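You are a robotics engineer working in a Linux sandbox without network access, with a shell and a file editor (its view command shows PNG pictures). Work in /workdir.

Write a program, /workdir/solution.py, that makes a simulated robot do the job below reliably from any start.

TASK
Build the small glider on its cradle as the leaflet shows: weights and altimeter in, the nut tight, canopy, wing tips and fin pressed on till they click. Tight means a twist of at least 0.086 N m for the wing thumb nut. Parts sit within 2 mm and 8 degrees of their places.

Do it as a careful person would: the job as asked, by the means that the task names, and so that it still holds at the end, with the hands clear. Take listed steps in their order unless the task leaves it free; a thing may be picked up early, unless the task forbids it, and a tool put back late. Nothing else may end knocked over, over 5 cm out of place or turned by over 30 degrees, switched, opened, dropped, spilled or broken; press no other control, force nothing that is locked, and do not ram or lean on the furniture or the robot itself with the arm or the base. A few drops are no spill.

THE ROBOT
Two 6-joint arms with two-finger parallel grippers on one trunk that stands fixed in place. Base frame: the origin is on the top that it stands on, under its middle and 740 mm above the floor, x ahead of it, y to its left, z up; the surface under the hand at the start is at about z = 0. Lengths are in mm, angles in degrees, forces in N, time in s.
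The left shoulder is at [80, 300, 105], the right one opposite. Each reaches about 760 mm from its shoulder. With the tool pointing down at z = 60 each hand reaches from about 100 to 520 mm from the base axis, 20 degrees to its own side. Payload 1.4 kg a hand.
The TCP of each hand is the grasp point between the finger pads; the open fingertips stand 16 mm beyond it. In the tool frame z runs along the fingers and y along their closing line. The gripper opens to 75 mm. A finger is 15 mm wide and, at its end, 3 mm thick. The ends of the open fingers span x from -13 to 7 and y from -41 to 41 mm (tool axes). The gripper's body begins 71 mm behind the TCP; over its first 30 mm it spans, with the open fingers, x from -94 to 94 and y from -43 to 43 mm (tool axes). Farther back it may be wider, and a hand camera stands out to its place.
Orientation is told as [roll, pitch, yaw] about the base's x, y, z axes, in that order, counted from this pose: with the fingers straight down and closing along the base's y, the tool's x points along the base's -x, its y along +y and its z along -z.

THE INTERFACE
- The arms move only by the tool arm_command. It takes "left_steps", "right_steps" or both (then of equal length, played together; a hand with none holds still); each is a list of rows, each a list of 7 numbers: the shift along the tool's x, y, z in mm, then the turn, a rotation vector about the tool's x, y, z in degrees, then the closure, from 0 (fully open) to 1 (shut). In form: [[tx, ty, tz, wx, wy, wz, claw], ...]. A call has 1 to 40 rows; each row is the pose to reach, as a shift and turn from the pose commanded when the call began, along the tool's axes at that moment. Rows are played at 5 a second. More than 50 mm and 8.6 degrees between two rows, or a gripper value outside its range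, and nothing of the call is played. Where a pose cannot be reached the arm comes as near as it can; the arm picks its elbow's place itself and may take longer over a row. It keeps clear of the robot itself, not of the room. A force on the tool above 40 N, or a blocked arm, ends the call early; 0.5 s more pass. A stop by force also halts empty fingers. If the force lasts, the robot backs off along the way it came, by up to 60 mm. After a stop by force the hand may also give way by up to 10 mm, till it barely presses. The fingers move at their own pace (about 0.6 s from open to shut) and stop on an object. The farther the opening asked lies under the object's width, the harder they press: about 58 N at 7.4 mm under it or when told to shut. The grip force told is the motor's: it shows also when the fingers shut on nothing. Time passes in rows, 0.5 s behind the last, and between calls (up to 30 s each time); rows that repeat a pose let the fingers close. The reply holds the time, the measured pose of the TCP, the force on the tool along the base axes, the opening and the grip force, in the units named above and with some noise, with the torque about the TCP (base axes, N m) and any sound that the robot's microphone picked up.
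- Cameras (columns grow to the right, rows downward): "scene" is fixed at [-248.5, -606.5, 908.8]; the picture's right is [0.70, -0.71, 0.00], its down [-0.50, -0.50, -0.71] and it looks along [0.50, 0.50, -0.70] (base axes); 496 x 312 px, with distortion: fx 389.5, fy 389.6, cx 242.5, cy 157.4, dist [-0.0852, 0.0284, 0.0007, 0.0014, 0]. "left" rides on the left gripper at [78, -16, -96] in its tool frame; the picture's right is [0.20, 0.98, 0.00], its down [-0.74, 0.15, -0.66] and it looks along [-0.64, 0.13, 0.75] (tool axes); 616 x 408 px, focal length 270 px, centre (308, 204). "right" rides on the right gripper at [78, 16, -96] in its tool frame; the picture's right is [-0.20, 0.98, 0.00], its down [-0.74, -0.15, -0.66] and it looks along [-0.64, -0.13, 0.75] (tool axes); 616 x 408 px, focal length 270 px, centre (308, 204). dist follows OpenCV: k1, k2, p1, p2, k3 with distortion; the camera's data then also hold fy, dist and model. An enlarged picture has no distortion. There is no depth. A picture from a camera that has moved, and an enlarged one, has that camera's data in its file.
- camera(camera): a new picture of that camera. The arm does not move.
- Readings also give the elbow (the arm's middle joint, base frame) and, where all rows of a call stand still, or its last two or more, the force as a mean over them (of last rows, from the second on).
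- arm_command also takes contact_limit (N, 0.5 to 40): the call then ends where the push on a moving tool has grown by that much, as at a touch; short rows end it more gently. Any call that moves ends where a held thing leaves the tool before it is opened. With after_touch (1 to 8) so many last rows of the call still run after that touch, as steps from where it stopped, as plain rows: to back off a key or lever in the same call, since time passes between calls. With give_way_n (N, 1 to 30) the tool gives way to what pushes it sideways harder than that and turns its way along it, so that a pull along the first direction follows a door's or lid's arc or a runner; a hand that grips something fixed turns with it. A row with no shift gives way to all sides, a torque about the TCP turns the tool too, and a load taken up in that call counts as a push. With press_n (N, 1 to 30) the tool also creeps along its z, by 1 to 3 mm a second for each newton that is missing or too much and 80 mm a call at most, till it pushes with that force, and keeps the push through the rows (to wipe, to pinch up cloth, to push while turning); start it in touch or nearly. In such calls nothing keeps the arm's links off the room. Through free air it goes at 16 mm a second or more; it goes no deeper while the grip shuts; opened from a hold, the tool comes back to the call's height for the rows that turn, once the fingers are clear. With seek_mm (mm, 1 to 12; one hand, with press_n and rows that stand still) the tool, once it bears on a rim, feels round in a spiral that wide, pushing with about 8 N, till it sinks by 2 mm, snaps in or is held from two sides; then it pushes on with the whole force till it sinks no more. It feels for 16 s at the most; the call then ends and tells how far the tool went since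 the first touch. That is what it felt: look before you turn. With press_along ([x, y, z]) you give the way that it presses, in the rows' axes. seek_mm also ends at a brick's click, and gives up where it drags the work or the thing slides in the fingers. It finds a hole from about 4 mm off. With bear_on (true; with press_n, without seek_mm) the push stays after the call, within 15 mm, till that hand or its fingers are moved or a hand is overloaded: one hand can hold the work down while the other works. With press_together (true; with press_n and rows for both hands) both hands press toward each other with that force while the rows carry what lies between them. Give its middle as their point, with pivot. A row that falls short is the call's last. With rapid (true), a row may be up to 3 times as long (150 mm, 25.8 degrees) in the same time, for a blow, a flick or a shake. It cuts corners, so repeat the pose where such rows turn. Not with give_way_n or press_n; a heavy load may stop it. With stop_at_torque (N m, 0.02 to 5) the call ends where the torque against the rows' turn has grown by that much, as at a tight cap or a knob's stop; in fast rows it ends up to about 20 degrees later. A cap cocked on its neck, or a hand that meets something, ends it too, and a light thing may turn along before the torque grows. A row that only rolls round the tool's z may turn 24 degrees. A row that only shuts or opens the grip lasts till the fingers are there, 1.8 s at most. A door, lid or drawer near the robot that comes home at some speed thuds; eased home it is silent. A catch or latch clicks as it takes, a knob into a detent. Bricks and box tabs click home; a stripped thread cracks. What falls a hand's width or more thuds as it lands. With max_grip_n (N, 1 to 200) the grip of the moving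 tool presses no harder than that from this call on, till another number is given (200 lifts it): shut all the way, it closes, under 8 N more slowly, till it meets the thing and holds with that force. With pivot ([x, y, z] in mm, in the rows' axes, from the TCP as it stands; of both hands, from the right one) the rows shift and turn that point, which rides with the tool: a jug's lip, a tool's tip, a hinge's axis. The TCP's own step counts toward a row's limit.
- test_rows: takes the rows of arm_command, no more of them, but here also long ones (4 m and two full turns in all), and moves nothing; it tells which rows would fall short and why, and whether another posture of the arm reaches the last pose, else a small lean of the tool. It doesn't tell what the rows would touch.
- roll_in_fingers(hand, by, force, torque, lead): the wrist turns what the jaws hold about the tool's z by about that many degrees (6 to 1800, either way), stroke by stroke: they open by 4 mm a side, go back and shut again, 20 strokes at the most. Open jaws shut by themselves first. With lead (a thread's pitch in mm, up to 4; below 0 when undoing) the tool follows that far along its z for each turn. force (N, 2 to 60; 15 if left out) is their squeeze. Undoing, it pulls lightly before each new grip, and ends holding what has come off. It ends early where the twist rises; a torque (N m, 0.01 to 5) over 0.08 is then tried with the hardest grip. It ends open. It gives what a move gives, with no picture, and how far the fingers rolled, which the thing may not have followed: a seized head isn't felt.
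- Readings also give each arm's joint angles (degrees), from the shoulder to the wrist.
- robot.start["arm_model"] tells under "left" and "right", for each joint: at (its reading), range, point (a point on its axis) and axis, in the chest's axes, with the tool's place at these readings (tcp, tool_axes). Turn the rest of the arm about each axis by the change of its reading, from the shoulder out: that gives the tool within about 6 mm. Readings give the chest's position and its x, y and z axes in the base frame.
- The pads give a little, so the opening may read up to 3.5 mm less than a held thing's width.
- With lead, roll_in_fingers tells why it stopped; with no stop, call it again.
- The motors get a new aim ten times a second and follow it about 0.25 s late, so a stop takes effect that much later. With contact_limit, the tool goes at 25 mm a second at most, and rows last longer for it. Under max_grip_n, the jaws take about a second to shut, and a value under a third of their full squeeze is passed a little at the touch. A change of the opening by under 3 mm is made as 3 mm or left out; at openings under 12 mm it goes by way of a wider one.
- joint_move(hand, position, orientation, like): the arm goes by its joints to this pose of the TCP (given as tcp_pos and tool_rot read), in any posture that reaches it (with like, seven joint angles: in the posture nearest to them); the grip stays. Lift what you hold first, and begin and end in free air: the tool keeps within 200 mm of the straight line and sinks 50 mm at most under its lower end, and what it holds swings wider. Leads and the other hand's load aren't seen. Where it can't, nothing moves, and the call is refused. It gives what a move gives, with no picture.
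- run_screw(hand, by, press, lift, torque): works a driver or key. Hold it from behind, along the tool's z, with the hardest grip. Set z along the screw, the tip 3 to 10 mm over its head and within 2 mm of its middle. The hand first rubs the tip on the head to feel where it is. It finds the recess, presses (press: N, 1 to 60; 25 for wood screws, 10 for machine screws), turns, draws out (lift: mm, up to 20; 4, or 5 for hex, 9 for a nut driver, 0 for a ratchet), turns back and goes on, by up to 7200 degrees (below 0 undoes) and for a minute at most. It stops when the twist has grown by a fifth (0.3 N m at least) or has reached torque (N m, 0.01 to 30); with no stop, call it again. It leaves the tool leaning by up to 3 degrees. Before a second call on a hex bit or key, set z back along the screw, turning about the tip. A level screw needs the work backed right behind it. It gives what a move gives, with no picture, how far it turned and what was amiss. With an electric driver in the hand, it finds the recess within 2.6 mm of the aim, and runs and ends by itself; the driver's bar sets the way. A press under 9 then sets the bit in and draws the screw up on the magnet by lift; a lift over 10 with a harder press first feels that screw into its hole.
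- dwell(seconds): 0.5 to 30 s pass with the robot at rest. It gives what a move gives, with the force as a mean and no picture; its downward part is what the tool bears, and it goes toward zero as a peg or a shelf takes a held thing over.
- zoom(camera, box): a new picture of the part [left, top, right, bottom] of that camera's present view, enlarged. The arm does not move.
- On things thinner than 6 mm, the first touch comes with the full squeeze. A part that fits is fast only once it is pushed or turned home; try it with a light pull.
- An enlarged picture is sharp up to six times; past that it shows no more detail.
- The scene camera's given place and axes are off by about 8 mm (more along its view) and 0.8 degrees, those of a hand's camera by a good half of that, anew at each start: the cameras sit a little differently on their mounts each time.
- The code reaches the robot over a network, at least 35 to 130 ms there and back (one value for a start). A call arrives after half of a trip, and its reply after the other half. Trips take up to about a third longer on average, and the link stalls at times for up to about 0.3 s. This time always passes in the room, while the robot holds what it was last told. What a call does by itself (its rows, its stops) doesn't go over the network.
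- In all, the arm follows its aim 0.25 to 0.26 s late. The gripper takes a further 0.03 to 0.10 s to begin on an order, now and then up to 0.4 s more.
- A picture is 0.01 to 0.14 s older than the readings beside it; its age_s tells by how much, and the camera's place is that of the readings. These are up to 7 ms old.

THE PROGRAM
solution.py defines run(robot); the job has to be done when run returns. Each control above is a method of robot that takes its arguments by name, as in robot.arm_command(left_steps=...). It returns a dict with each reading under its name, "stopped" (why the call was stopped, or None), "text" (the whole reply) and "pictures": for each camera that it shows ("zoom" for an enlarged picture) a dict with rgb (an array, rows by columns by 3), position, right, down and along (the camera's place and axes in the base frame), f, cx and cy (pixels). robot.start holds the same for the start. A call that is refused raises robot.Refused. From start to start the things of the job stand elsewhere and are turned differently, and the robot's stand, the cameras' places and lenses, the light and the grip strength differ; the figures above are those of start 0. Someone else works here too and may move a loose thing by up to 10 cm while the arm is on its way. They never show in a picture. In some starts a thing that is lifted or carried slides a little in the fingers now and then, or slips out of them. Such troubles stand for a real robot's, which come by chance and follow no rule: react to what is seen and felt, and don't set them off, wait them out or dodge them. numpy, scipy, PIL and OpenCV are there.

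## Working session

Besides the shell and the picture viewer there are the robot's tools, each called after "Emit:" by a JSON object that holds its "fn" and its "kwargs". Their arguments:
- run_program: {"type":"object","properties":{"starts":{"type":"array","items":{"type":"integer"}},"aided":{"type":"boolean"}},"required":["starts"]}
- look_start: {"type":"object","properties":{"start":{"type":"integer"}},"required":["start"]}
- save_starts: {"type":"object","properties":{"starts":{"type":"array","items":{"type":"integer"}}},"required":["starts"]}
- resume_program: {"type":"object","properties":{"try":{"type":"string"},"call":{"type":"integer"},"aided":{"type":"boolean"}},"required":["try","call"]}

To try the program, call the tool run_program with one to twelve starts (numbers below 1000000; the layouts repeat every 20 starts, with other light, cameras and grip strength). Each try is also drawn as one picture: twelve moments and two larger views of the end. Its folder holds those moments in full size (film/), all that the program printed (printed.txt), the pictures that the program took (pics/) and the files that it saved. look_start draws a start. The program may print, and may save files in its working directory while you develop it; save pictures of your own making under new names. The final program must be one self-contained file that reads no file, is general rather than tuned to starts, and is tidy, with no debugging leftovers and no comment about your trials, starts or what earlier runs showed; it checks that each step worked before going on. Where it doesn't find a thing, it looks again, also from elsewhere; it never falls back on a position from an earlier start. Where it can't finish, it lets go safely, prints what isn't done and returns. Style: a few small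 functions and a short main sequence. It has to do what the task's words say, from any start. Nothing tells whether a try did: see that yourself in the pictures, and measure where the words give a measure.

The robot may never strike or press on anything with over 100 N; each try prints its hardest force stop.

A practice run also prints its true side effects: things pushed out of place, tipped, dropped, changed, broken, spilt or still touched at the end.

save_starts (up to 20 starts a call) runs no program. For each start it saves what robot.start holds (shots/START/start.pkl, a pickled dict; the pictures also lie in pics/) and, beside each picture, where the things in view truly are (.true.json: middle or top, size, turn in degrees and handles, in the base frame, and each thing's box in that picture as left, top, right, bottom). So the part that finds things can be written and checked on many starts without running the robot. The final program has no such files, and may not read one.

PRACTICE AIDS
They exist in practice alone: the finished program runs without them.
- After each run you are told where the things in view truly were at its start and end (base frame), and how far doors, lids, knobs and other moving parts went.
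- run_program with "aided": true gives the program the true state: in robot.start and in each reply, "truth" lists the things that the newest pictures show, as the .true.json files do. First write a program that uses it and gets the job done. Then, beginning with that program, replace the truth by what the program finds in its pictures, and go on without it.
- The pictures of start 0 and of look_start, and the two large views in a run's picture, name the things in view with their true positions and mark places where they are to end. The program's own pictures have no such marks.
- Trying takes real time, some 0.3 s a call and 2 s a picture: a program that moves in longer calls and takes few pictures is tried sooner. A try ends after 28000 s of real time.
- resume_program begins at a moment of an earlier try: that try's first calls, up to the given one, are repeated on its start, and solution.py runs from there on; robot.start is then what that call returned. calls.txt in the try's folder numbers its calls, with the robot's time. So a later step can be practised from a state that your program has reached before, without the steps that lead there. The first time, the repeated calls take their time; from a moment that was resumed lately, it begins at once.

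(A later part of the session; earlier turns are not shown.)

```bash
cd /workdir; cat src/c_pic.py src/d_arm.py
```

```text
# ---------------------------------------------------------------------------------------------------------- pictures

class Picture:
    def __init__(self, data, grey=None):
        self.f, self.centre = data["f"], np.array([data["cx"], data["cy"]]) - 0.5
        self.read = frame(data["position"], data["right"], data["down"], data["along"])
        self.rgb, self.size = data["rgb"], np.array(data["rgb"].shape[1::-1])
        smooth = cv2.GaussianBlur(self.rgb.astype(np.float32), (0, 0), 0.7)
        self.log = np.log(smooth + 30)
        self.grey = self.white_balance(smooth) if grey is None else grey
        hue, saturation, value = cv2.split(cv2.cvtColor(smooth / self.grey, cv2.COLOR_RGB2HSV))
        masks = [np.ones_like(hue)] * 3 + [np.clip((0.75 - value) / 0.2, 0, 1)]
        for middle, width, least in HUES.values():
            off = abs((hue - middle + 180) % 360 - 180)
            masks.append(np.clip((width - off) / 6 + 0.5, 0, 1) * np.clip((saturation - least) / 0.15 + 0.5, 0, 1) * (value > 0.15))
        self.masks = np.array(masks)

    @staticmethod
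    def white_balance(smooth):
        pixels = smooth[::4, ::4].reshape(-1, 3)
        top = pixels.max(1)
        dull = (pixels.min(1) > 0.6 * top) & (top >= np.percentile(top, 40))
        return np.median(pixels[dull] if dull.any() else pixels, axis=0) + 1

    def project(self, points):
        return points[..., :2] / np.maximum(points[..., 2:], 1.0) * self.f + self.centre

    def ray(self, uv):
        return unit(np.r_[(uv - self.centre) / self.f, 1])

    def inside(self, uv, border=4):
        return ((uv > border) & (uv < self.size - 1 - border)).all(-1)

    def lookup(self, maps, colour, uv):
        u, v = np.moveaxis(np.clip(np.rint(uv), 0, self.size - 1).astype(int), -1, 0)
        return maps[colour, v, u]

    def silhouette(self, solids, T):
        """The pixels that solids cover at a pose in the camera's frame."""
        canvas = np.zeros(self.size[::-1], np.uint8)
        for solid in solids:
            corners = apply(T, solid.corners)
            if corners[:, 2].min() > 8:
                hull = cv2.convexHull(np.clip(self.project(corners) * 8, -1e5, 1e5).round().astype(np.int32))
                cv2.fillConvexPoly(canvas, hull, 1, shift=3)
        return canvas

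    def edges_near(self, uv, normal, colour, reach):
        """Offsets and strengths of the picture's edges along each normal."""
        steps = np.arange(-reach - 2, reach + 3.0)
        line = uv[:, None] + steps[:, None] * normal[:, None]
        across = normal[:, None, ::-1] * [1, -1]
        profile = sum(cv2.remap(self.log, (line + k * across).astype(np.float32), None, cv2.INTER_LINEAR,
                                borderMode=cv2.BORDER_REPLICATE) for k in (-1.5, 0, 1.5)) / 3
        slope = norm(profile[:, 2:] - profile[:, :-2], axis=2)
        before, here, after = slope[:, :-2], slope[:, 1:-1], slope[:, 2:]
        offset = steps[2:-2] + np.clip((after - before) / np.maximum(2 * (2 * here - before - after), 1e-6), -0.5, 0.5)
        strength = np.maximum(here - 0.035, 0)
        strength = strength / (strength + 0.1) * ((here > before) & (here >= after))
        own = self.lookup(self.masks, colour[:, None], line[:, 2:-2] - 2.5 * normal[:, None])
        return offset, strength * (0.2 + 0.8 * own)


def visible_edges(picture, camera, shape, T, blockers, spacing=6):
    """Samples of a shape's visible edges. 'pull' tells how a shift of each moves it across its edge in the picture."""
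    s = shape.outline((inv(T) @ camera)[:3, 3], spacing / picture.f)
    local, view = s["point"], inv(camera) @ T
    s["point"], s["seen"] = apply(T, local), apply(view, local)
    s["uv"] = picture.project(s["seen"])
    keep = np.flatnonzero((s["seen"][:, 2] > 30) & (s["seen"][:, 2] < 650) & picture.inside(s["uv"]))
    for other, U, margin in [(shape, T, -0.15), *blockers]:
        if len(keep):
            V = inv(U)
            keep = keep[~other.hides((V @ camera)[:3, 3], apply(V, s["point"][keep]), margin)]
    s = {key: values[keep] for key, values in s.items()}
    along, out = (picture.project(s["seen"] + 0.2 * s[key] @ view[:3, :3].T) - s["uv"] for key in ("along", "out"))
    normal = unit(along[:, ::-1] * [1, -1])
    s["normal"] = normal * np.where((normal * out).sum(1) < 0, -1, 1)[:, None]
    s["scale"] = picture.f / s["seen"][:, 2]
    deeper = -(s["normal"] * s["seen"][:, :2]).sum(1) / s["seen"][:, 2]
    s["pull"] = np.c_[s["normal"], deeper] * s["scale"][:, None] @ camera[:3, :3].T
    return s


def sensitivity(samples, T):
    """How a step of the pose T moves the samples across their edges."""
    return np.c_[samples["pull"], np.radians(np.cross(samples["point"] - T[:3, 3], samples["pull"]))]


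def match(offset, strength, expected, sigma):
    """A soft choice among the edges on each normal: their mean offset, and how sure that match is."""
    weight = strength * np.exp(-0.5 * ((offset - expected[:, None]) / sigma[:, None]) ** 2)
    total = weight.sum(1)
    return (weight * offset).sum(1) / (total + 1e-12), total / (total + 0.15)


def hunt(picture, camera, covariance, points, colours):
    """The camera pose, drawn from a wide prior, that puts the points on the borders of their colours."""
    borders = np.zeros_like(picture.masks)
    for colour in np.unique(colours):
        mask = cv2.medianBlur((picture.masks[colour] > 0.5).astype(np.uint8), 3)
        borders[colour] = sum(cv2.distanceTransform(m, cv2.DIST_L2, 3) for m in (mask, 1 - mask))
    random, mean, prior = np.random.default_rng(0), STILL, inv(covariance)
    chosen = random.permutation(len(points))[:250]
    points, colours = points[chosen], colours[chosen]
    for count, cap in zip((6000, 2000, 1500, *[800] * 7), (40, 30, 25, 20, 15, 12, 9, 7, 5, 4)):
        steps = random.multivariate_normal(mean, covariance, count)
        uv = picture.project(apply(inv(nudged(camera, steps)), points))
        cost = np.minimum(picture.lookup(borders, colours, uv) / cap, 1)
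        shaded = (picture.lookup(picture.masks, COLOURS.index("dark"), uv) > 0.5) & (colours != COLOURS.index("dark"))
        cost = np.where(picture.inside(uv), np.where(shaded, np.minimum(cost, 0.7), cost), 0.7).mean(1)
        best = steps[np.argsort(cost + 0.002 * (steps @ prior * steps).sum(1))[:50]]
        mean, covariance = best[:25].mean(0), 1.3 * np.cov(best.T) + 0.03 * covariance
    return nudged(camera, mean)


def fit(pictures, camera, covariance, things, blockers, levels, start=None, held=None, places=None):
    """Fits the camera's pose and the things' poses to the edges in pictures taken from one place.

    The held thing and the blockers ride with the camera. The last unknown lets the held thing look a little swollen or
    shrunk, which would else be taken for its distance. Returns the camera's pose and covariance, and the things' poses.
    """
    count = 7 + 6 * len(things)
    prior = block_diag(inv(covariance), *[thing.firmness for thing in things], 1 / 0.3 ** 2)
    x = np.zeros(count)
    x[:6] = 0 if start is None else step_between(camera, start)
    for k, (thing, T) in enumerate(zip(things, places or ()), 1):
        x[6 * k:6 * k + 6] = step_between(thing.pose, camera @ inv(start) @ T if thing is held else T)

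    def poses():
        eye = nudged(camera, x[:6])
        ride = eye @ inv(camera)
        return eye, ride, [(ride if t is held else np.eye(4)) @ nudged(t.pose, d) for t, d in zip(things, x[6:-1].reshape(-1, 6))]

    for level in levels:
        eye, ride, places = poses()
        batches, x[-1] = [], 0
        for picture, (k, thing) in itertools.product(pictures, enumerate(things)):
            others = [(t.shape, T, 0.0) for t, T in zip(things, places) if t is not thing]
            s = visible_edges(picture, eye, thing.shape, places[k], others + [(b, ride @ U, m) for b, U, m in blockers])
            if len(s["uv"]):
                J = np.zeros((len(s["uv"]), count))
                J[:, :6], J[:, 6 + 6 * k:12 + 6 * k] = -sensitivity(s, eye) * (thing is not held), sensitivity(s, places[k])
                J[:, -1] = s["scale"] * s["rim"] * (thing is held)
                sigma = np.clip(level * s["scale"], 0.8, 12)
                edges = picture.edges_near(s["uv"], s["normal"], s["colour"], int(2.5 * sigma.max()) + 1)
                batches.append((J, *edges, sigma, sigma ** 2 + (0.3 * s["scale"]) ** 2))
        change, hessian = np.zeros(count), prior
        for _ in range(5):
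            hessian, gradient = prior.copy(), -prior @ x
            for J, offset, strength, sigma, variance in batches:
                residual, sure = match(offset, strength, J @ change, sigma)
                hessian += J.T @ (J * (sure / variance)[:, None])
                gradient += J.T @ (residual * sure / variance)
            change = np.linalg.solve(hessian, gradient)
        x += change
    eye, _, places = poses()
    return eye, inv(hessian)[:6, :6], places


def agreement(pictures, camera, shape, T, blockers):
    """The share of a shape's outline that the pictures show where it should be, and the number of samples."""
    found = []
    for picture in pictures:
        s = visible_edges(picture, camera, shape, T, blockers, spacing=3)
        if len(s["uv"]):
            sigma = np.maximum(0.4 * s["scale"], 1.0)
            offset, strength = picture.edges_near(s["uv"], s["normal"], s["colour"], int(2 * sigma.max()) + 1)
            near = (strength * (abs(offset) < 1.5 * sigma[:, None])).max(1)
            found += list(np.minimum(near / 0.35, 1)[s["rim"]])
    return np.mean(found or [0.0]), len(found)


# ---------------------------------------------------------------------------------------------------------- the arms

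SHOULDER, UPPER_ARM, FOREARM, FOREARM_BEND, WRIST = 20.0, 264.0, 252.25, 13.76, 74.0
TOOL = pose(turn=180 * Y) @ pose((44, 0, 166.3))
LOWEST, HIGHEST = np.array([-145, -88, 22, -88, 2, -118]), np.array([145, 118, 175, 88, 178, 118])
STIFFNESS = np.radians([80, 80, 80, 10, 10, 10]) * 1000  # N mm per degree
FRICTION = np.array([0.25, 0.7, 0.55, 0.3, 0.5, 0.4])  # by how much each joint trails its aim
SHAKE = np.array([0.6, 0, 1, -1, 1, 0.8])  # frees the joints from their friction while the tool nearly keeps its place
OPEN = 75.0
FINGERTIP = np.array([5.0, 0, 16])


def forward(q):
    """The tool's pose for joint angles, from the arm's base axis at the height of its shoulder."""
    slopes = np.radians(np.cumsum(q[..., 1:4], -1) - [0, FOREARM_BEND, 0])
    links = np.array([UPPER_ARM, FOREARM, WRIST])
    wrist = np.multiply.outer(SHOULDER + np.sin(slopes) @ links, X) + np.multiply.outer(np.cos(slopes) @ links, Z)
    pitch = np.multiply.outer(q[..., 1:4].sum(-1) - 180, Y)
    return turned(Z, q[..., 0]) @ pose(wrist, pitch) @ turned(X, 90 - q[..., 4]) @ turned(Z, -q[..., 5]) @ TOOL


def inverse(T):
    """The joint angles for a pose of the tool; not numbers where the arm is too short."""
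    W = T @ inv(TOOL)
    bearing = np.degrees(np.arctan2(W[..., 1, 3], W[..., 0, 3]))
    W = turned(Z, -bearing) @ W
    pitch = np.arctan2(W[..., 0, 2], W[..., 2, 2])
    roll, yaw = np.arcsin(np.clip(-W[..., 1, 2], -1, 1)), np.arctan2(W[..., 1, 0], W[..., 1, 1])
    r, z = W[..., 0, 3] - SHOULDER + WRIST * np.sin(pitch), W[..., 2, 3] + WRIST * np.cos(pitch)
    cosine = (r * r + z * z - UPPER_ARM ** 2 - FOREARM ** 2) / (2 * UPPER_ARM * FOREARM)
    bend = np.arccos(np.where(abs(cosine) < 1, cosine, np.nan))
    shoulder = np.degrees(np.arctan2(r, z) - np.arctan2(FOREARM * np.sin(bend), UPPER_ARM + FOREARM * np.cos(bend)))
    elbow = np.degrees(bend) + FOREARM_BEND
    return np.stack([bearing, shoulder, elbow, 180 + np.degrees(pitch) - shoulder - elbow,
                     90 - np.degrees(roll), -np.degrees(yaw)], -1)


def joint_room(q):
    """How far the joints are from their nearest stop."""
    return np.nan_to_num(np.minimum(q - LOWEST, HIGHEST - q).min(-1), nan=-99)


def as_pose(step):
    return pose(step[..., :3], step[..., 3:])


class Calibration:
    """A Kalman filter on what lies between an arm's readings and the truth on the board."""
    OFFSETS, SAG, STAND, FLANGE, LOCAL = slice(0, 6), slice(6, 10), slice(10, 16), slice(16, 22), slice(22, 28)
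    LOCAL_SPREAD = spread(0.8, 0.3)

    def __init__(self, stand, stand_spread):
        self.x = np.zeros(28)
        self.x[self.STAND] = stand
        self.P = np.diag(np.r_[[2.5] * 6, [2] * 4, stand_spread, spread(1.5, 0.5), self.LOCAL_SPREAD] ** 2)
        self.last = np.zeros(6)

    @classmethod
    def bending(cls, q, x):
        slopes = np.sin(np.radians(np.cumsum(q[..., 1:4], -1) - [0, FOREARM_BEND, 0]))
        loads = np.stack([0.6 * slopes[..., 0] + 0.4 * slopes[..., 1], slopes[..., 1] - 1 + 0.3 * slopes[..., 2],
                          slopes[..., 2], np.cos(np.radians(q[..., 4]))], -1)
        return x[..., cls.OFFSETS] + (x[..., cls.SAG] * loads) @ np.eye(6)[1:5]

    def tool(self, q, x=None):
        x = self.x if x is None else x
        return as_pose(x[..., self.STAND]) @ forward(q + self.bending(q, x)) @ as_pose(x[..., self.FLANGE] + x[..., self.LOCAL])

    def joints(self, T):
        q = inverse(inv(as_pose(self.x[self.STAND])) @ T @ inv(as_pose(self.x[self.FLANGE] + self.x[self.LOCAL])))
        return q - self.bending(q - self.bending(q, self.x), self.x)

    def jacobian(self, q, mount):
        return step_between(self.tool(q) @ mount, self.tool(q, self.x + 0.01 * np.eye(28)) @ mount).T / 0.01

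    def predict(self, q, mount):
        """The camera's pose and its covariance. The local error is forgotten as the arm moves on."""
        keep = np.ones(28)
        keep[self.LOCAL] = kept = 0.95 * np.exp(-norm(q - self.last) / 25)
        self.x, self.P, self.last = self.x * keep, self.P * np.outer(keep, keep), q
        self.P[self.LOCAL, self.LOCAL] += np.diag((1 - kept ** 2) * self.LOCAL_SPREAD ** 2)
        H = self.jacobian(q, mount)
        return self.tool(q) @ mount, H @ self.P @ H.T

    def correct(self, q, mount, camera, covariance):
        start = self.x
        for _ in range(3):
            H = self.jacobian(q, mount)
            S = H @ self.P @ H.T
            gain = self.P @ H.T @ inv(S)
            self.x = start + gain @ (step_between(self.tool(q) @ mount, camera) + H @ (self.x - start))
        self.P = self.P - gain @ (S - covariance) @ gain.T


class Arm:
    def __init__(self, robot, side, sounds):
        self.robot, self.side, self.sounds, self.sign = robot, side, sounds, 1 if side == "left" else -1
        model = robot.start["arm_model"][side]
        self.base = pose(np.r_[model["point"][0][:2], model["point"][1][2]] + robot.start["chest position"])
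        self.calibration = self.grey = None
        self.held = self.width = None
        self.ideal = self.anchor = self.grip = None  # its pose in the tool's frame: as planned, since it last slid, as last seen
        self.origin = self.relay = None  # where it came from, and where it is to be put down
        self.lead = np.zeros(6)  # by how much the aim has to lead the joints, against their load
        self.opening = OPEN
        self.take_in(robot.start)
        self.aim = self.q
        self.mount = inv(self.base @ self.read) @ Picture(robot.start["pictures"][side]).read

    def take_in(self, reply):
        self.reply = reply
        self.sounds.append(reply.get("heard") or "")
        turn = Rotation.from_euler("xyz", reply[self.side + "_tool_rot"], degrees=True).as_rotvec(degrees=True)
        self.read = inv(self.base) @ pose(reply[self.side + "_tcp_pos"], turn) @ turned(Y, 180)
        self.q = inverse(self.read)
        self.gap, self.force = reply[self.side + "_finger_gap"], np.array(reply[self.side + "_force"])

    @property
    def tool(self):
        return self.calibration.tool(self.q)

    @property
    def stand(self):
        return self.calibration.x[Calibration.STAND][:3]

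    def joints(self, T):
        return self.calibration.joints(T)

    def room(self, T):
        """How far the arm stays from its joints' stops and from itself at a pose of the tool; not on the other's ground."""
        q, T = self.joints(T), inv(as_pose(self.calibration.x[Calibration.STAND])) @ T
        bearing, slope = np.radians(q[..., 0]), np.radians(q[..., 1])
        outward = np.multiply.outer(np.cos(bearing), X) + np.multiply.outer(np.sin(bearing), Y)
        shoulder = SHOULDER * outward
        elbow = shoulder + UPPER_ARM * (np.sin(slope)[..., None] * outward + np.cos(slope)[..., None] * Z)
        camera, body = T[..., :3, :] @ self.mount[:, 3], T[..., :3, :] @ [-44, 0, -90, 1]
        gaps = off_line(camera, -105 * Z, 0 * Z) - 90, off_line(camera, shoulder, elbow) - 55, off_line(body, shoulder, elbow) - 136
        return np.where(-self.sign * T[..., 1, 3] < 470, np.fmin(joint_room(q), np.min(gaps, 0) / 2), -99)

    def jump(self, q):
        """Goes by the joints, which also makes the commanded pose known."""
        T = self.base @ forward(q) @ turned(Y, 180)
        angles = Rotation.from_matrix(T[:3, :3]).as_euler("xyz", degrees=True)
        self.take_in(self.robot.joint_move(hand=self.side, position=T[:3, 3].tolist(), orientation=angles.tolist()))
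        self.aim = q

    def play(self, path, opening=None, **options):
        """Commands the joint angles of the path, a row for each."""
        self.opening = self.opening if opening is None else opening
        path = np.array(path)
        if joint_room(path).min() < -1:
            raise Setback("the arm cannot reach there")
        starts = np.vstack([self.aim, path[:-1]])
        steps = step_between(forward(starts), forward(path))
        counts = np.maximum(norm(steps[:, :3], axis=1) / 47, norm(steps[:, 3:], axis=1) / 8.2).astype(int) + 1
        path = np.vstack([np.linspace(a, b, count + 1)[1:] for a, b, count in zip(starts, path, counts)])
        for first in range(0, len(path), 20):
            rows = step_between(np.eye(4), inv(forward(self.aim)) @ forward(path[first:first + 20]))
            rows = np.c_[rows, np.full(len(rows), 1 - self.opening / OPEN)]
            self.take_in(self.robot.arm_command(**{self.side + "_steps": rows.tolist()}, **options))
            self.aim = path[first + len(rows) - 1]
            if self.reply["stopped"] or "out of reach" in self.reply["text"]:
                self.aim = self.q
                raise Setback(self.reply["stopped"] or "the arm fell short")

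    def route(self, *points, pace=1.0):
        """Rows from the present aim through the given joint angles, eased in and out."""
        points = np.array([self.aim, *points])
        fine = np.vstack([np.linspace(a, b, 12) for a, b in zip(points, points[1:])])
        steps = step_between(forward(fine[:-1]), forward(fine[1:]))
        way = np.r_[0, np.cumsum(np.maximum(norm(steps[:, :3], axis=1) / 40, norm(steps[:, 3:], axis=1) / 7.5) + 1e-6)] / pace
        speeds = np.minimum(np.minimum(ramp := np.arange(1, int(way[-1]) + 4), ramp[::-1]) / 2.5, 1)
        marks = np.cumsum(speeds) / speeds.sum() * way[-1]
        return np.transpose([np.interp(marks, way, angles) for angles in fine.T])

    @property
    def clicked(self):
        """Whether a part has been heard to snap home, and not to pop off again."""
        heard = " ".join(self.sounds)
        return max(heard.rfind("snap"), heard.rfind("click")) > heard.rfind("pop")

    def square(self, thing, grip, centred=False):
        """Takes it that the thing lies flat between the pads, as near to the grip as that allows."""
        thing.pose = self.tool @ nudged(self.ideal, step_between(self.ideal, grip) * [1, not centred, 1, 0, 1, 0])
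        thing.heading = np.degrees(np.arctan2(-self.tool[0, 1], self.tool[1, 1]))

    def holds(self, width):
        return max(width - 4.5, 0.4) < self.gap < width + 2.5

    def fingers(self, tool, margin):
        parts = [(shape, tool @ pose(side * self.gap / 2 * Y), margin) for side, shape in FINGERS.items()]
        return parts + [(HAND_BODY, tool, margin)]
```

```bash
cd /workdir; cat src/e_see.py src/f_plan.py
```

```text
# ------------------------------------------------------------------------------------------------------------ seeing

@dataclass
class View:
    arm: Arm
    pictures: list
    camera: np.ndarray
    hand: list  # the parts of the hands, which hide things


def grown(mask, pixels):
    return cv2.dilate(mask, np.ones((2 * pixels + 1,) * 2, np.uint8))


def alike(a, b):
    return a in (b, "printed") or (a in HUES and b in HUES and abs(HUES[a][0] - HUES[b][0]) < HUES[a][1] + HUES[b][1] + 2)


def overlap(evidence, silhouette):
    """How well a silhouette covers the pixels of the thing's colour, 1 at best."""
    area = silhouette.sum() + 1.0
    inside, around = evidence[silhouette > 0], evidence[grown(silhouette, int(area ** 0.5 / 5) + 1) > silhouette]
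    return (inside.sum() - (around > 0).sum()) / max((inside != 0).sum(), 0.5 * area)


class Bench:
    """What is known of the things on the table, and how the hand cameras keep it up to date."""

    def __init__(self, robot):
        self.robot = robot
        self.sounds = []
        self.arms = [Arm(robot, side, self.sounds) for side in ("left", "right")]
        self.fixtures, self.parts = make_kit()
        self.canopy, self.wing, self.nut = (self.parts[k] for k in (3, 4, 6))

    def other(self, arm):
        return self.arms[arm is self.arms[0]]

    def holder(self, thing):
        return next((arm for arm in self.arms if arm.held is thing), None)

    def known(self, *but):
        return [thing for thing in self.fixtures + self.parts if thing.pose is not None and thing not in but]

    def blockers(self, view, thing):
        return view.hand + [(other.shape, other.pose, 0.0) for other in self.known(thing)]

    def photo(self, arm):
        picture = Picture(self.robot.camera(camera=arm.side)["pictures"][arm.side], arm.grey)
        arm.grey = picture.grey
        return picture

    def zoom(self, arm, wide, camera, point, width):
        """An enlarged picture of so many mm round the point."""
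        seen = inv(camera)[:3] @ np.r_[point, 1]
        half = wide.size / 2 * np.clip(width * wide.f / max(seen[2], 1) / wide.size[1], 1 / 6, 0.9)
        middle = np.clip(wide.project(seen), half, wide.size - half)
        box = np.r_[middle - half, middle + half].astype(int).tolist()
        return Picture(self.robot.zoom(camera=arm.side, box=box)["pictures"]["zoom"], wide.grey)

    def look(self, arm, *details):
        """Takes a picture, and one more of each detail (point, width); corrects the arm's and the things' poses."""
        arm.take_in(self.robot.dwell(seconds=0.5))
        pictures = [self.photo(arm)]
        camera, covariance = arm.calibration.predict(arm.q, arm.mount)
        other = self.other(arm)
        beyond = other.fingers(other.tool, 2.5) if other.calibration else []
        hand = arm.fingers(arm.tool, 2.5) + beyond
        things = self.known(other.held)
        if arm.held:
            arm.square(arm.held, arm.anchor)
        doubt = np.sqrt(np.diag(covariance) @ spread(1, 3 ** 2) / 3)
        eye = hunt(pictures[0], camera, covariance, *self.landmarks(camera, arm)) if doubt > 5 else camera
        levels = [level for level in (5, 3) if level < 2 * doubt] + [1.6, 0.8]
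        eye, posterior, places = fit(pictures, camera, covariance, things, hand, levels, eye, arm.held)
        pictures += [self.zoom(arm, pictures[0], eye, *detail) for detail in details]
        if details:
            eye, posterior, places = fit(pictures, camera, covariance, things, hand, (1.0, 0.5, 0.25), eye, arm.held, places)
        view = View(arm, pictures, eye, arm.fingers(eye @ inv(arm.mount), 2.5) + beyond)
        if arm.held:
            k = things.index(arm.held)
            places[k] = self.after_slide(view, arm.held, places[k])
        shares = [agreement(pictures, eye, thing.shape, T, view.hand + [(t.shape, U, 0.0) for t, U in zip(things, places) if t is not thing])
                  for thing, T in zip(things, places)]
        view.shares = dict(zip(things, shares))
        share, count = np.array([s for thing, s in view.shares.items() if thing is not arm.held]).T
        view.trust = share @ count / (count.sum() + 10)
        if view.trust > 0.55:
            arm.calibration.correct(arm.q, arm.mount, eye, posterior)
        for thing, T, (share, count) in zip(things, places, shares):
            if share > 0.5 and count > 15 and thing is arm.held:
                arm.grip = arm.mount @ inv(eye) @ T
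                thing.pose = arm.tool @ arm.grip
                if norm(step_between(arm.anchor, arm.grip) * spread(1, 0.5)) > 1.5:
                    arm.anchor = arm.grip
            elif share > 0.5 and count > 15 and view.trust > 0.55:
                thing.pose = T
        return view

    def after_slide(self, view, thing, T):
        """The pose of a held thing that fits the view clearly better than T, if it has slid in the fingers."""
        blockers = self.blockers(view, thing)
        share = agreement(view.pictures, view.camera, thing.shape, T, blockers)[0]
        for start in (pose(), raised(pose(), -4)) if share < 0.7 else ():
            guess = Thing("guess", thing.shape, start @ T, SLID, heading=thing.heading)
            U = fit(view.pictures, view.camera, 1e-6 * np.eye(6), [guess], blockers, (3, 2, 1, 0.5), held=guess)[2][0]
            better, count = agreement(view.pictures, view.camera, thing.shape, U, blockers)
            note("slide?", round(share, 2), round(better, 2), count, step_between(T, U).round(1))
            if better > share + 0.15 and count > 30:
                return U
        return T

    def landmarks(self, camera, arm):
        """Points on the outlines of the brightly coloured things, and their colours."""
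        points, colours = [], []
        for thing in self.known(arm.held):
            eye = (inv(thing.pose) @ camera)[:3, 3]
            s = thing.shape.outline(eye, 0.015)
            keep = s["rim"] & (s["colour"] >= COLOURS.index("red")) & (s["colour"] != COLOURS.index("tan"))
            keep &= ~thing.shape.hides(eye, s["point"] + 1.5 * s["out"] + 60 * unit(s["point"] - eye), 0)
            points.append(apply(thing.pose, s["point"][keep]))
            colours.append(s["colour"][keep])
        return np.vstack(points), np.concatenate(colours)

    def calibrate_mount(self, arm):
        """Finds where the camera truly sits on the hand from the outlines of the open fingers."""
        pictures = [self.photo(arm), Picture(self.robot.start["pictures"][arm.side])]
        covariance = np.diag(spread(5, 0.4) ** 2)
        fingers = [Thing("finger", shape, pose(side * OPEN / 2 * Y), STILL) for side, shape in FINGERS.items()]
        points = np.vstack([visible_edges(pictures[0], arm.mount, t.shape, t.pose, [])["point"] for t in fingers])
        starts = [hunt(picture, arm.mount, covariance, points, np.full(len(points), COLOURS.index("dark"))) for picture in pictures]
        mounts = [fit(pictures, arm.mount, covariance, fingers, [], (1.5, 1, 0.5, 0.3, 0.3), start)[0] for start in starts]
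        arm.mount = max(mounts, key=lambda mount: sum(agreement(pictures, mount, t.shape, t.pose, [])[0] for t in fingers))

    def evidence(self, view, picture, thing):
        """For each pixel: 1 where it has the thing's colour, 0 where other things may hide it, -1 elsewhere."""
        hidden, confusing = np.zeros((2, *picture.size[::-1]), np.uint8)
        for shape, T, _ in self.blockers(view, thing):
            hidden |= picture.silhouette(shape.solids, inv(view.camera) @ T)
            confusing |= picture.silhouette([s for s in shape.solids if alike(s.colour, thing.colour)], inv(view.camera) @ T)
        blur = int(picture.f / 250) + 1
        own = (picture.masks[COLOURS.index(thing.colour)] > 0.5) & (grown(confusing, blur + 1) == 0)
        own = cv2.morphologyEx(own.astype(np.uint8), cv2.MORPH_CLOSE, np.ones((blur + 1, blur + 1)))
        cv2.drawContours(own, cv2.findContours(own, cv2.RETR_EXTERNAL, cv2.CHAIN_APPROX_SIMPLE)[0], -1, 1, -1)
        return np.where(own, 1, np.where(grown(hidden, blur + 1), 0, -1)).astype(np.float32)

    def blobs(self, view, picture, evidence, thing):
        """The places of the patches that could be the thing, the likeliest first."""
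        found = []
        size = np.sort(thing.shape.high - thing.shape.low)
        _, _, stats, middles = cv2.connectedComponentsWithStats((evidence > 0).astype(np.uint8))
        for area, uv in zip(stats[1:, cv2.CC_STAT_AREA], middles[1:]):
            place = self.on_floor(view, picture, uv, size[0] / 2)
            depth = (place - view.camera[:3, 3]) @ view.camera[:3, 2]
            share = area * (depth / picture.f) ** 2 / (size[1] * size[2])
            if area > 15 and 40 < depth < 550 and 0.15 < share < 2.5 and -450 < place[0] < 330 and -500 < place[1] < 600:
                found.append((abs(np.log(share)), place))
        return [place for _, place in sorted(found, key=lambda entry: entry[0])]

    @staticmethod
    def on_floor(view, picture, uv, height):
        eye, ray = view.camera[:3, 3], view.camera[:3, :3] @ picture.ray(uv)
        place = eye + ray * (BOARD_TOP + height - eye[2]) / min(ray[2], -0.01)
        return eye + ray * (floor_height(place) + height - eye[2]) / min(ray[2], -0.01)

    def guesses(self, view, picture, evidence, thing, place):
        """The ways of lying near the place whose silhouettes fit best."""
        small = cv2.resize(evidence, None, fx=0.25, fy=0.25, interpolation=cv2.INTER_AREA)
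        scored = []
        for rest in thing.rests:
            for yaw in thing.yaws(rest, 12):
                T = thing.lying(rest, place, yaw)
                middle = apply(T, thing.shape.middle[None])[0]
                stencil = picture.silhouette(thing.shape.solids, inv(view.camera) @ T).astype(np.float32)
                stencil = cv2.resize(stencil, None, fx=0.25, fy=0.25, interpolation=cv2.INTER_AREA)
                reach = int(stencil.sum() ** 0.5 / 2) + 2
                scores = cv2.matchTemplate(np.pad(small, reach), stencil, cv2.TM_CCORR)
                _, best, _, where = cv2.minMaxLoc(scores)
                uv = picture.project(inv(view.camera)[:3] @ np.r_[middle, 1]) + 4 * (np.array(where) - reach)
                moved = self.on_floor(view, picture, uv, middle[2] - floor_height(middle))
                scored.append((best, id(rest), yaw // 90, thing.lying(rest, moved, yaw)))
        kinds = {(rest, quarter): T for _, rest, quarter, T in sorted(scored, key=lambda entry: entry[0])}
        return list(kinds.values())

    def find(self, view, thing):
        """Searches a fresh view for the thing, lying anywhere. Tells how sure the find is, from 0 to 1."""
        wide = view.pictures[0]
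        blockers = self.blockers(view, thing)

        def cover(T, view, picture, evidence):
            return overlap(evidence, picture.silhouette(thing.shape.solids, inv(view.camera) @ T))

        for place in self.blobs(view, wide, self.evidence(view, wide, thing), thing)[:3]:
            picture = self.zoom(view.arm, wide, view.camera, place, 1.3 * norm(thing.shape.high - thing.shape.low) + 15)
            sighting = view, picture, self.evidence(view, picture, thing)
            scored = []
            for T in sorted(self.guesses(*sighting, thing, place), key=lambda T: -cover(T, *sighting))[:4]:
                guess = Thing("guess", thing.shape, T, LYING * [3, 3, 1, 1, 1, 3])
                T = fit([picture], view.camera, 1e-6 * np.eye(6), [guess], blockers, (2, 1, 0.5))[2][0]
                share, count = agreement([picture], view.camera, thing.shape, T, blockers)
                shown = count / max(agreement([picture], view.camera, thing.shape, T, [])[1], 1)
                now = (cover(T, *sighting) + share) / 2
                before = max(cover(T, *thing.sighting), 0) if thing.sighting else 0
                scored.append((now + before / 2, now, shown, T))
            _, quality, shown, T = max(scored, key=lambda entry: entry[0])
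            note("find", thing.name, [np.round(s[:3], 2).tolist() for s in scored], step_between(pose(), T).round(1), picture=(view, picture, thing, T))
            if quality > 0.45:
                thing.pose, thing.slack, thing.sighting = T, LYING, sighting
                return min(quality, shown)
        return 0.0


# ---------------------------------------------------------------------------------------------------------- planning

FINGER_SKIN = {side: np.vstack([solid.skin(spacing) for solid, spacing in zip(shape.solids, (5, 11, 16))])
               for side, shape in FINGERS.items()}
BODY_SKIN = np.vstack([solid.skin(spacing) for solid, spacing in zip(HAND_BODY.solids, (22, 36))])
CAMERA_SKIN = box((-15, 15), (-15, 15), (-28, 2), "dark").skin(14)
SPARE = 4.0  # between each open finger and the thing


def hand_points(arm, gap):
    """Points on the hand, and how far each should keep from things."""
    points = np.vstack([skin + side * gap / 2 * Y for side, skin in FINGER_SKIN.items()] + [BODY_SKIN, apply(arm.mount, CAMERA_SKIN)])
    return points, np.minimum(0.3 + 0.06 * (16 - points[:, 2]), 8)


def clearance(things, tools, points, margins, reach=12):
    """For each pose of the tool, how far its points stay beyond their margins from the floor and the things."""
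    world = apply(tools, points)
    room = (world[..., 2] - floor_height(world) - margins).min(-1)
    low, high = world.min(-2) - reach - 8, world.max(-2) + reach + 8
    for thing in things:
        corners = apply(thing.pose, thing.shape.corners)
        near = np.flatnonzero((room > -5) & (low < corners.max(0)).all(-1) & (high > corners.min(0)).all(-1))
        distance = thing.shape.distance(apply(inv(thing.pose) @ tools[near], points), reach + 8)
        room[near] = np.minimum(room[near], (distance - margins).min(-1))
    return np.minimum(room, reach)


def headroom(bench, arm, tool):
    """How far over a pose the tool has to be to have nothing between its fingers."""
    heights = np.array([30, 45, 60, 75])
    return heights[np.argmax(clearance(bench.known(arm.held), raised(tool, heights), *hand_points(arm, 0)) > 5)]


def grasp_options(bench, arm, thing, T, rise, grasps=None):
    """For each grasp, the cost of having it on the thing at the pose T, and the best such pose of the tool."""
    grasps = grasps or thing.grasps
    tools = T @ thing.twins @ np.array([grasp.tool for grasp in grasps])[:, None]
    room = np.minimum(arm.room(tools), arm.room(raised(tools, rise)))
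    cost = np.where((room > 3) & (tools[..., 2, 2] < -0.5), np.maximum(12 - room, 0) / 5 + 2 * (1 + tools[..., 2, 2]), np.inf)
    widths = np.array([round(grasp.width / 3) * 3 for grasp in grasps])
    for width in np.unique(widths):
        chosen = np.isfinite(cost) & (widths == width)[:, None]
        free = clearance(bench.known(thing), tools[chosen], *hand_points(arm, width + 5), 5)
        cost[chosen] += np.where(free > -4, (5 - free) / 4 - 2 * np.minimum(free - 1, 0), np.inf)
    return cost.min(1), tools[np.arange(len(grasps)), cost.argmin(1)]


def relay_places(bench, thing):
    """Poses on free patches of the board, in reach of both arms, where the thing can be put down and taken anew."""
    things = bench.known(thing) + [Thing("wing to come", bench.wing.shape, bench.wing.goal)]
    spots = np.array(list(itertools.product(range(-170, 100, 15), range(-240, 250, 15), [0])))
    far = np.max([norm(spots - arm.stand, axis=1) for arm in bench.arms], 0)
    overhead = np.min([t.shape.distance(apply(inv(t.pose), spots + 70 * Z), 70) for t in things], 0)
    merit = overhead - 0.25 * np.maximum(far - 400, 0) - 0.02 * far
    spots, merit = spots[np.argsort(-merit)[:90]], -np.sort(-merit)[:90]
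    places = []
    for rest in thing.rests:
        for yaw in thing.yaws(rest, 20):
            tries = pose(spots) @ thing.lying(rest, np.zeros(3), yaw)
            skin = apply(tries, thing.shape.skin(16))
            free = np.min([t.shape.distance(apply(inv(t.pose), skin), 35).min(1) for t in things], 0)
            if free.max() > 8:
                places.append(tries[np.argmax(np.where(free > 8, merit + 2 * free, -999))])
    return places


def plan_carry(bench, thing, to_seat):
    """The arm, the grasp and the tool's pose to take the thing with, and where to put it down (None: on its seat)."""
    def options(T, rise):
        costs, tools = zip(*[grasp_options(bench, arm, thing, T, rise) for arm in bench.arms])
        return np.concatenate(costs), np.concatenate(tools)

    own = np.array([grasp.cost for grasp in thing.grasps] * 2)
    first, tools = options(thing.pose, 30)
    rise = thing.entry - thing.drop + 18
    seating = np.min([options(raised(thing.tilted(tilt), thing.drop), rise)[0] + tilt / 4 for tilt in thing.tilts], 0)
    places = [None] if to_seat and (first + own + seating).min() < 6 else [None, *relay_places(bench, thing)]
    costs = np.array([seating] + [options(T, 30)[0] for T in places[1:]])
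    to_go = np.r_[0, np.full(len(places) - 1, np.inf)]
    for _ in range(3):
        onward = (to_go[:, None] + costs).min(0) + own
        to_go = np.minimum(to_go, (costs + onward).min(1) + 4)
    total = to_go[:, None] + costs + own + first
    total[0] += 0 if to_seat else np.inf
    place, k = np.unravel_index(total.argmin(), total.shape)
    if np.isinf(total[place, k]):
        raise Setback("there is no way to grasp it")
    note("plan", thing.name, total.min().round(1), first[k].round(1), own[k].round(1), costs[place, k].round(1), seating.min().round(1), place)
    return bench.arms[k // len(thing.grasps)], thing.grasps[k % len(thing.grasps)], tools[k], places[place]


def lifted(arm, q, height):
    """Joint angles that hold the tool so much higher: straight up where the arm reaches, else by the shoulder."""
    up = inverse(raised(forward(q), height))
    return up if joint_room(up) > 2 else q - np.eye(6)[1] * np.degrees(height / norm(forward(q)[:2, 3]))


def travel(bench, arm, goal, opening=None):
    """Goes to the joint angles by the lowest arch that keeps the hand and its load clear."""
    points, margins = hand_points(arm, max(arm.gap, opening or 0))
    if arm.held:
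        load = apply(arm.grip, arm.held.shape.skin(9))
        points, margins = np.r_[points, load], np.r_[margins, 0.03 * norm(load, axis=1)]
    arches = []
    for up, down in sorted(itertools.product((0, 25, 50, 80, 120, 170), repeat=2), key=sum):
        way = [arm.aim, lifted(arm, arm.aim, up), lifted(arm, goal, down), goal]
        path = arm.route(*way[1:], pace=0.3)
        tools = arm.calibration.tool(path)
        from_ends = np.minimum(*[norm(step_between(tools, end) * spread(1, 2), axis=1) for end in tools[[0, -1]]])
        room = clearance(bench.known(arm.held), tools, points, margins, 16) - np.minimum(from_ends / 3, 16)
        arches.append((room.min() + min(arm.room(tools).min(), 0) if joint_room(path).min() > -1 else -999, way))
        if arches[-1][0] > -1:
            break
    room, way = max(arches, key=lambda arch: round(arch[0]))
    note("travel", arm.side, len(arches), round(room, 1))
    arm.play([*arm.route(*way[1:], pace=0.7 if arm.held else 1.0), goal, goal, goal], opening)


def viewpoint(bench, arm, point, distance, bearing=None, but=None):
    """Joint angles from which the camera sees the point beside the fingers, if it can be along the bearing."""
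    yaws, leans = np.reshape(np.meshgrid(np.arange(0, 360, 15), np.arange(-45, 31, 15)), (2, -1))
    tools = turned(Z, yaws) @ turned(Y, leans + 180)
    rays = tools[:, :3, :3] @ unit(np.array([-0.3, 0.08 * arm.sign, 0.95]))
    eyes = point - distance * rays
    tools[:, :3, 3] = eyes - tools[:, :3, :3] @ arm.mount[:3, 3]
    q = arm.joints(tools)
    usable = (arm.room(tools) > 5) & (clearance(bench.known(arm.held), tools, *hand_points(arm, OPEN), 25) > 20)
    cost = np.where(usable, abs(q[:, 5]) / 90 + 3 * abs(rays[:, 2] + 0.8), np.inf)
    if bearing is not None:
        cost += 4 * (1 - rays[:, :2] @ bearing[:2])
    for thing in bench.known(but):
        cost += 5 * thing.shape.hides(inv(thing.pose)[:3] @ np.r_[point, 1], apply(inv(thing.pose), eyes), 4)
    return cost.min(), q[cost.argmin()]
```

```bash
cd /workdir; cat src/g_move.py src/i_main.py src/z_dev.py
```

```text
# ------------------------------------------------------------------------------------------------------ fine motions

def pushing(arm, q, point):
    """By how much the aim has to lead the joints for each N that a point of the tool is to push down with."""
    lifts = apply(arm.calibration.tool(q[..., None, :] + 0.01 * np.eye(6)), point[None])[..., 0, 2]
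    lifts = lifts - apply(arm.calibration.tool(q), point[None])[..., 2]
    return -np.degrees(lifts / 0.01) / STIFFNESS


def glide(arm, tools, force=0.0, **options):
    """Takes the tool through the poses, leading each joint by its friction, and pushes down meanwhile."""
    path = arm.joints(tools)
    path = path + arm.lead + FRICTION * np.tanh(np.gradient(path, axis=0) / 0.08) + force * pushing(arm, path, 16 * Z)
    arm.play(path, **options)


def shaken(path, first, last):
    """The path with a dying tremble on it, and a rest at its end."""
    tremble = np.linspace(first, last, len(path)) * (-1) ** np.arange(len(path))
    return [*(path + np.outer(tremble, SHAKE)), path[-1]]


def dipped(arm, q, height):
    """The joint angles after the shoulder alone has moved the tool down by so much."""
    return q + np.eye(6)[1] * np.degrees(height / (norm(forward(q)[:2, 3]) - SHOULDER))


def straight(q):
    """How far the shoulder alone can lower the tool before that takes it noticeably sideways."""
    x, y, z = forward(q)[:3, 3]
    return max(2.2 * np.hypot(x, y) / (abs(z) + 1), 6)


def miss(arm, target, point):
    """By what step a frame that rides with the tool would miss its place, if the shoulder alone lowered it there."""
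    q = arm.q
    for _ in range(3):
        step = step_between(arm.calibration.tool(q) @ point, target @ point)
        q = dipped(arm, q, -step[2])
    return step


def hover(arm, target, height, tolerance, point=np.eye(4)):
    """Brings the tool to rest so high over the target that the shoulder alone can take it the rest of the way.

    Tells whether it was there already.
    """
    goal, arm.lead[1] = dipped(arm, arm.joints(target), -height), 0
    for attempt in range(6):
        above = arm.tool[2, 3] - target[2, 3] - height
        error = miss(arm, target, point)
        note("   hover", attempt, error.round(2), "above %.1f" % above, "lead", arm.lead.round(2))
        if norm(error[:2]) < tolerance and norm(error[3:]) < 2.5 * tolerance + 0.5 and abs(above) < 4:
            return attempt == 0
        rows = int(np.clip(abs(above) / 2.5, 8, 16))
        share = np.minimum(np.arange(1, rows + 1) / (rows if above > 6 else 2), 1)
        arm.play(shaken(arm.aim + np.outer(share, goal + arm.lead - arm.aim), 1.3, 0.3))
        astray = abs(arm.tool[2, 3] - target[2, 3] - height) > 3
        arm.lead = np.clip(arm.lead + 0.4 * (goal - arm.q) * [1, astray, 1, 1, 1, 1], -2, 2)
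    if norm(miss(arm, target, point)[:2]) > 8:
        raise Setback("the hand does not get there")
    return False


def height_over(arm, target, point):
    return (arm.tool @ point)[2, 3] - (target @ point)[2, 3]


def dip(arm, target, force, point=np.eye(4)):
    """Lowers the hovering tool to the target by the shoulder alone, so that friction keeps the other joints in place.

    Tells how far it stays above.
    """
    for gain in (1, 0.8, 0.8, 1, 1):
        above = height_over(arm, target, point)
        note("   dip above %.1f" % above, step_between(arm.tool @ point, target @ point).round(1), arm.force, (arm.aim - arm.q).round(2))
        if above < 1 or arm.force[2] > force:
            break
        start = np.r_[arm.aim[0], max(arm.aim[1], arm.q[1] + 0.5), arm.aim[2:]]
        end = dipped(arm, start, max(gain * above, 2))
        arm.play([*np.linspace(start, end, int(above / 2.5) + 2), end])
    arm.lead[1] = 0.3
    return height_over(arm, target, point)


def sink(arm, target, force, point=np.eye(4)):
    """Lowers the trembling tool straight to the target, or till it bears the force. Tells how far it stays above."""
    push, before = 0.0, np.inf
    for _ in range(14):
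        above = height_over(arm, target, point)
        note("   sink above %.1f push %.1f" % (above, push), step_between(arm.tool @ point, target @ point).round(1), arm.force, (arm.aim - arm.q).round(2))
        if above < 0.8 or (push and arm.force[2] > force) or push > force + 3:
            break
        push = push + 2.5 if before - above < 1.5 else max(push - 1, 0)
        step = min(above, 3 if push else 7)
        end = arm.joints(raised(target, above - step)) + arm.lead + push * pushing(arm, arm.q, point[:3, 3])
        arm.play(shaken(np.linspace(arm.aim, end, 7)[1:], 1.2, 0.5))
        before = above
    return above


def press(arm, point, least, most):
    """Pushes straight down with a point of the tool, harder and harder, till it clicks."""
    start, give = arm.q + arm.lead, pushing(arm, arm.q, point)
    for force in range(least, most + 1, 3):
        if arm.clicked:
            break
        end = start + force * give
        arm.play([*np.linspace(arm.aim, end, 4)[1:], end])
        note("   press", force, arm.force, apply(arm.tool, point[None])[0].round(2))


def relax(arm):
    """Takes most of the force off the tool where it stands."""
    arm.lead[1] = 0
    arm.play(arm.route(arm.q + arm.lead, pace=0.4))


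def rise(arm, height, opening=None):
    """Lifts the tool straight up from where it stands."""
    start = arm.q + arm.lead
    path = [lifted(arm, start, h) for h in np.linspace(0, 1, 9)[1:] ** 1.5 * (height + 5)]
    arm.play(shaken(np.array(path), 0.6, 0.3), opening)


def grip(arm, opening, force=200):
    arm.play([arm.aim] * (5 if force == 200 else 6), opening, max_grip_n=force)




# ----------------------------------------------------------------------------------------------------------- the job

def mount(bench, arm):
    """Sets the held part on its seat and lets go."""
    thing = arm.held
    insert(bench, arm)
    let_go(bench, arm, SEATED)
    thing.pose, thing.placed = raised(thing.goal, thing.proud), True
    if thing.overhangs:
        withdraw(bench, bench.other(arm))
    if not seen(bench.look(arm, detail(thing)), thing) and not arm.clicked:
        locate(bench, thing)


def finish(bench, thing):
    """Checks that a placed part sits on its seat, and makes it fast."""
    off = step_between(raised(thing.goal, thing.proud), thing.pose)
    note('seated', off, bench.arms[0].clicked)
    if not (thing.button and bench.arms[0].clicked):
        if norm(off[:2]) > 3 or off[2] > (7 if thing.button else 4):
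            thing.placed = False
            raise Setback("it does not sit in its place")
        if thing.button:
            push_home(bench, thing)
        elif thing is bench.nut:
            tighten(bench, thing)
    thing.pose, thing.slack, thing.done = thing.goal, MOUNTED, True


def recover(bench, thing):
    """Frees the hands after a setback, and finds out where the part is now."""
    for arm in bench.arms:
        if arm.held and (arm.clicked or not arm.holds(arm.width)):
            thing.pose, thing.slack, thing.placed, arm.held = arm.tool @ arm.grip, SEATED, arm.clicked, None
        if arm.tool[2, 3] < 150:
            withdraw(bench, arm)
    for arm in sorted(bench.arms, key=lambda arm: arm.held is not None):
        if not arm.held:
            park(bench, arm)
        with suppress(bench.robot.Refused):
            arm.jump(arm.aim)
        arm.lead = np.zeros(6)
    if not bench.holder(thing):
        locate(bench, thing)


def advance(bench, thing, to_seat):
    """Takes the next step with a part."""
    arm = bench.holder(thing)
    if thing.placed:
        finish(bench, thing)
    elif not arm:
        pick(bench, thing, to_seat)
    elif arm.relay is None:
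        mount(bench, arm)
    else:
        put_down(bench, arm)


def pursue(bench, thing, reached, to_seat=True):
    """Works on a part till the aim is reached, and takes the work up again after setbacks."""
    upset, setbacks = False, 0
    for step in range(30):
        if reached():
            return
        try:
            if upset:
                recover(bench, thing)
            upset = False
            advance(bench, thing, to_seat)
            checkpoint(bench, 'p%d_%d%s' % (bench.parts.index(thing), step, '' if to_seat else 'x'))
        except (Setback, bench.robot.Refused) as trouble:
            print(f"{thing.name}: {trouble}")
            note("SETBACK", thing.name, trouble)
            upset, setbacks = True, setbacks + 1
            if setbacks > 5:
                break
    raise Setback(f"giving up on the {thing.name}")


def clear_of_wing(bench, thing):
    """Whether a loose thing can still be grasped once the wing is on."""
    above = apply(inv(bench.wing.goal), thing.middle[None] + 60 * Z)
    return not bench.holder(thing) and bench.wing.shape.distance(above, 60)[0] > 40


def leave(bench):
    """Puts down what is still held, and takes the hands away."""
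    for arm in bench.arms:
        try:
            if arm.held:
                withdraw(bench, arm)
                choose_relay(bench, arm)
                put_down(bench, arm)
            park(bench, arm)
        except (Setback, bench.robot.Refused) as trouble:
            print(f"{arm.side} hand: {trouble}")


def run(robot):
    bench = Bench(robot)
    try:
        get_ready(bench)
        for thing in bench.parts:
            if thing is bench.wing:
                pursue(bench, bench.nut, lambda: clear_of_wing(bench, bench.nut), to_seat=False)
            pursue(bench, thing, lambda: thing.done)
    except (Setback, robot.Refused) as trouble:
        print(trouble)
    leave(bench)
    missing = [thing.name for thing in bench.parts if not thing.done]
    print("Not done: " + ", ".join(missing) if missing else "The glider is built.")


# DEV
import os, pickle, time
np.set_printoptions(linewidth=200, suppress=True, precision=2)
DEV = dict(n=0, dir='dbg', quiet=False, robot=None)
def overlay(picture, camera, items, hand=()):
    im = (255 * (picture.rgb / 255.) ** 0.75).astype(np.uint8)
    items = list(items) + [(a, b) for a, b, _ in hand]
    for i, (sh, T) in enumerate(items):
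        for u in visible_edges(picture, camera, sh, T, [(a, b, 0) for j, (a, b) in enumerate(items) if j != i], 4)['uv']:
            x, y = np.rint(u).astype(int); im[y, x] = (255, 0, 255)
    return im[::-1, ::-1]
def save(ims, tag):
    os.makedirs(DEV['dir'], exist_ok=True); DEV['n'] += 1
    cv2.imwrite('%s/%03d.jpg' % (DEV['dir'], DEV['n']), np.hstack(ims)[..., ::-1], [cv2.IMWRITE_JPEG_QUALITY, 93]); return '#%d' % DEV['n']
def note(*a, picture=None):
    if picture:
        view, pic, thing, T = picture; a += (save([overlay(pic, view.camera, [(thing.shape, T)])], 'find'),)
    if not DEV['quiet']: print('[%d]' % getattr(DEV['robot'], 'count', 0), *a, flush=True, file=DEV.get('log'))
_look = Bench.look
def look(self, arm, *details):
    before = arm.tool; grip = arm.grip
    v = _look(self, arm, *details)
    tag = save([overlay(p, v.camera, [(t.shape, t.pose) for t in self.known()], v.hand) for p in v.pictures], 'look')
    note(' look', tag, arm.side[0], 'trust %.2f' % v.trust, step_between(before, arm.tool).round(1), ' '.join('%s:%.2f/%d' % (t.name[:5], s, n) for t, (s, n) in v.shares.items() if n > 15 and (s < 0.7 or t is arm.held)),
         ('grip ' + str(step_between(grip, arm.grip).round(1))) if arm.held else '')
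    return v
Bench.look = look
class Recorder:
    def __init__(s, robot):
        s.robot, s.start, s.Refused, s.count = robot, robot.start, robot.Refused, 0
        s.file = open('rec.pkl', 'wb'); pickle.dump(robot.start, s.file)
    def __getattr__(s, name):
        def call(**kw):
            r = getattr(s.robot, name)(**kw); s.count += 1
            small = dict(r, pictures={k: dict(p, rgb=cv2.imencode('.jpg', p['rgb'], [cv2.IMWRITE_JPEG_QUALITY, 92])[1]) for k, p in (r.get('pictures') or {}).items() if name in ('camera', 'zoom')})
            pickle.dump((name, kw, small), s.file); s.file.flush()
            extra = {k: v for k, v in r.items() if not k.startswith(('left', 'right', 'chest')) and k not in ('text', 'clock', 'pictures', 'truth', 'moving', 'stops so far') and v}
            if extra or 'out of reach' in r['text']: note('REPLY', name, extra, [l for l in r['text'].split('\n') if not l.startswith(('left', 'right', 'chest', 'clock'))])
            return r
        return call
_run = run
def run(robot):
    global Bench, get_ready, clear_of_wing
    DEV['robot'] = robot = Recorder(robot); t = time.time(); DEV['log'] = open('log.txt', 'w')
    spec = open('/workdir/resume.txt').read().split()
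    if spec:
        bench = resume(robot, *spec[:2]); original = Bench
        class Maker:
            def __call__(s, robot): globals()['Bench'] = original; return bench
        Bench, get_ready = Maker(), lambda bench: None
        if bench.wing.placed or bench.holder(bench.wing): clear_of_wing = lambda *a: True
        exec(' '.join(spec[2:]), globals(), dict(bench=bench))
    try: _run(robot)
    finally: print('real %.0f s, cpu %.0f s' % (time.time() - t, time.process_time()))

def checkpoint(bench, name):
    robots = [bench.robot]; bench.robot = None
    for a in bench.arms: a.robot = None; a.reply = None
    kept = [t.sighting for t in bench.parts]
    for t in bench.parts: t.sighting = None
    pickle.dump((bench, DEV['robot'].count, DEV['n']), open('cp_%s.pkl' % name, 'wb'))
    for t, k in zip(bench.parts, kept): t.sighting = k
    bench.robot = robots[0]
    for a in bench.arms: a.robot = robots[0]
    note('CHECKPOINT', name)
def restore(robot, path):
    bench, count, n = pickle.load(open(path, 'rb')); bench.robot = robot; robot.count = count; DEV['n'] = n
    for a in bench.arms:
        a.robot = robot
        if 'left_tcp_pos' in robot.start:
            q = a.q; a.take_in(robot.start); assert norm(q - a.q) < 1.5, 'wrong moment'
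    return bench
def refresh(bench):
    fixtures, parts = make_kit()
    for old, new in zip(bench.fixtures[:3] + bench.parts, fixtures + parts):
        for k, v in vars(new).items():
            if k not in ('pose', 'slack', 'carrier', 'sighting', 'done', 'placed', 'heading') or k not in vars(old): setattr(old, k, v)
    bench.canopy, bench.wing, bench.nut = (bench.parts[k] for k in (3, 4, 6))
    return bench
def resume(robot, run, name):
    import glob
    return refresh(restore(robot, glob.glob('/workdir/runs/%s*/cp_%s.pkl' % (run, name))[0]))
if os.path.exists('/workdir/exp.py'): exec(open('/workdir/exp.py').read())
```

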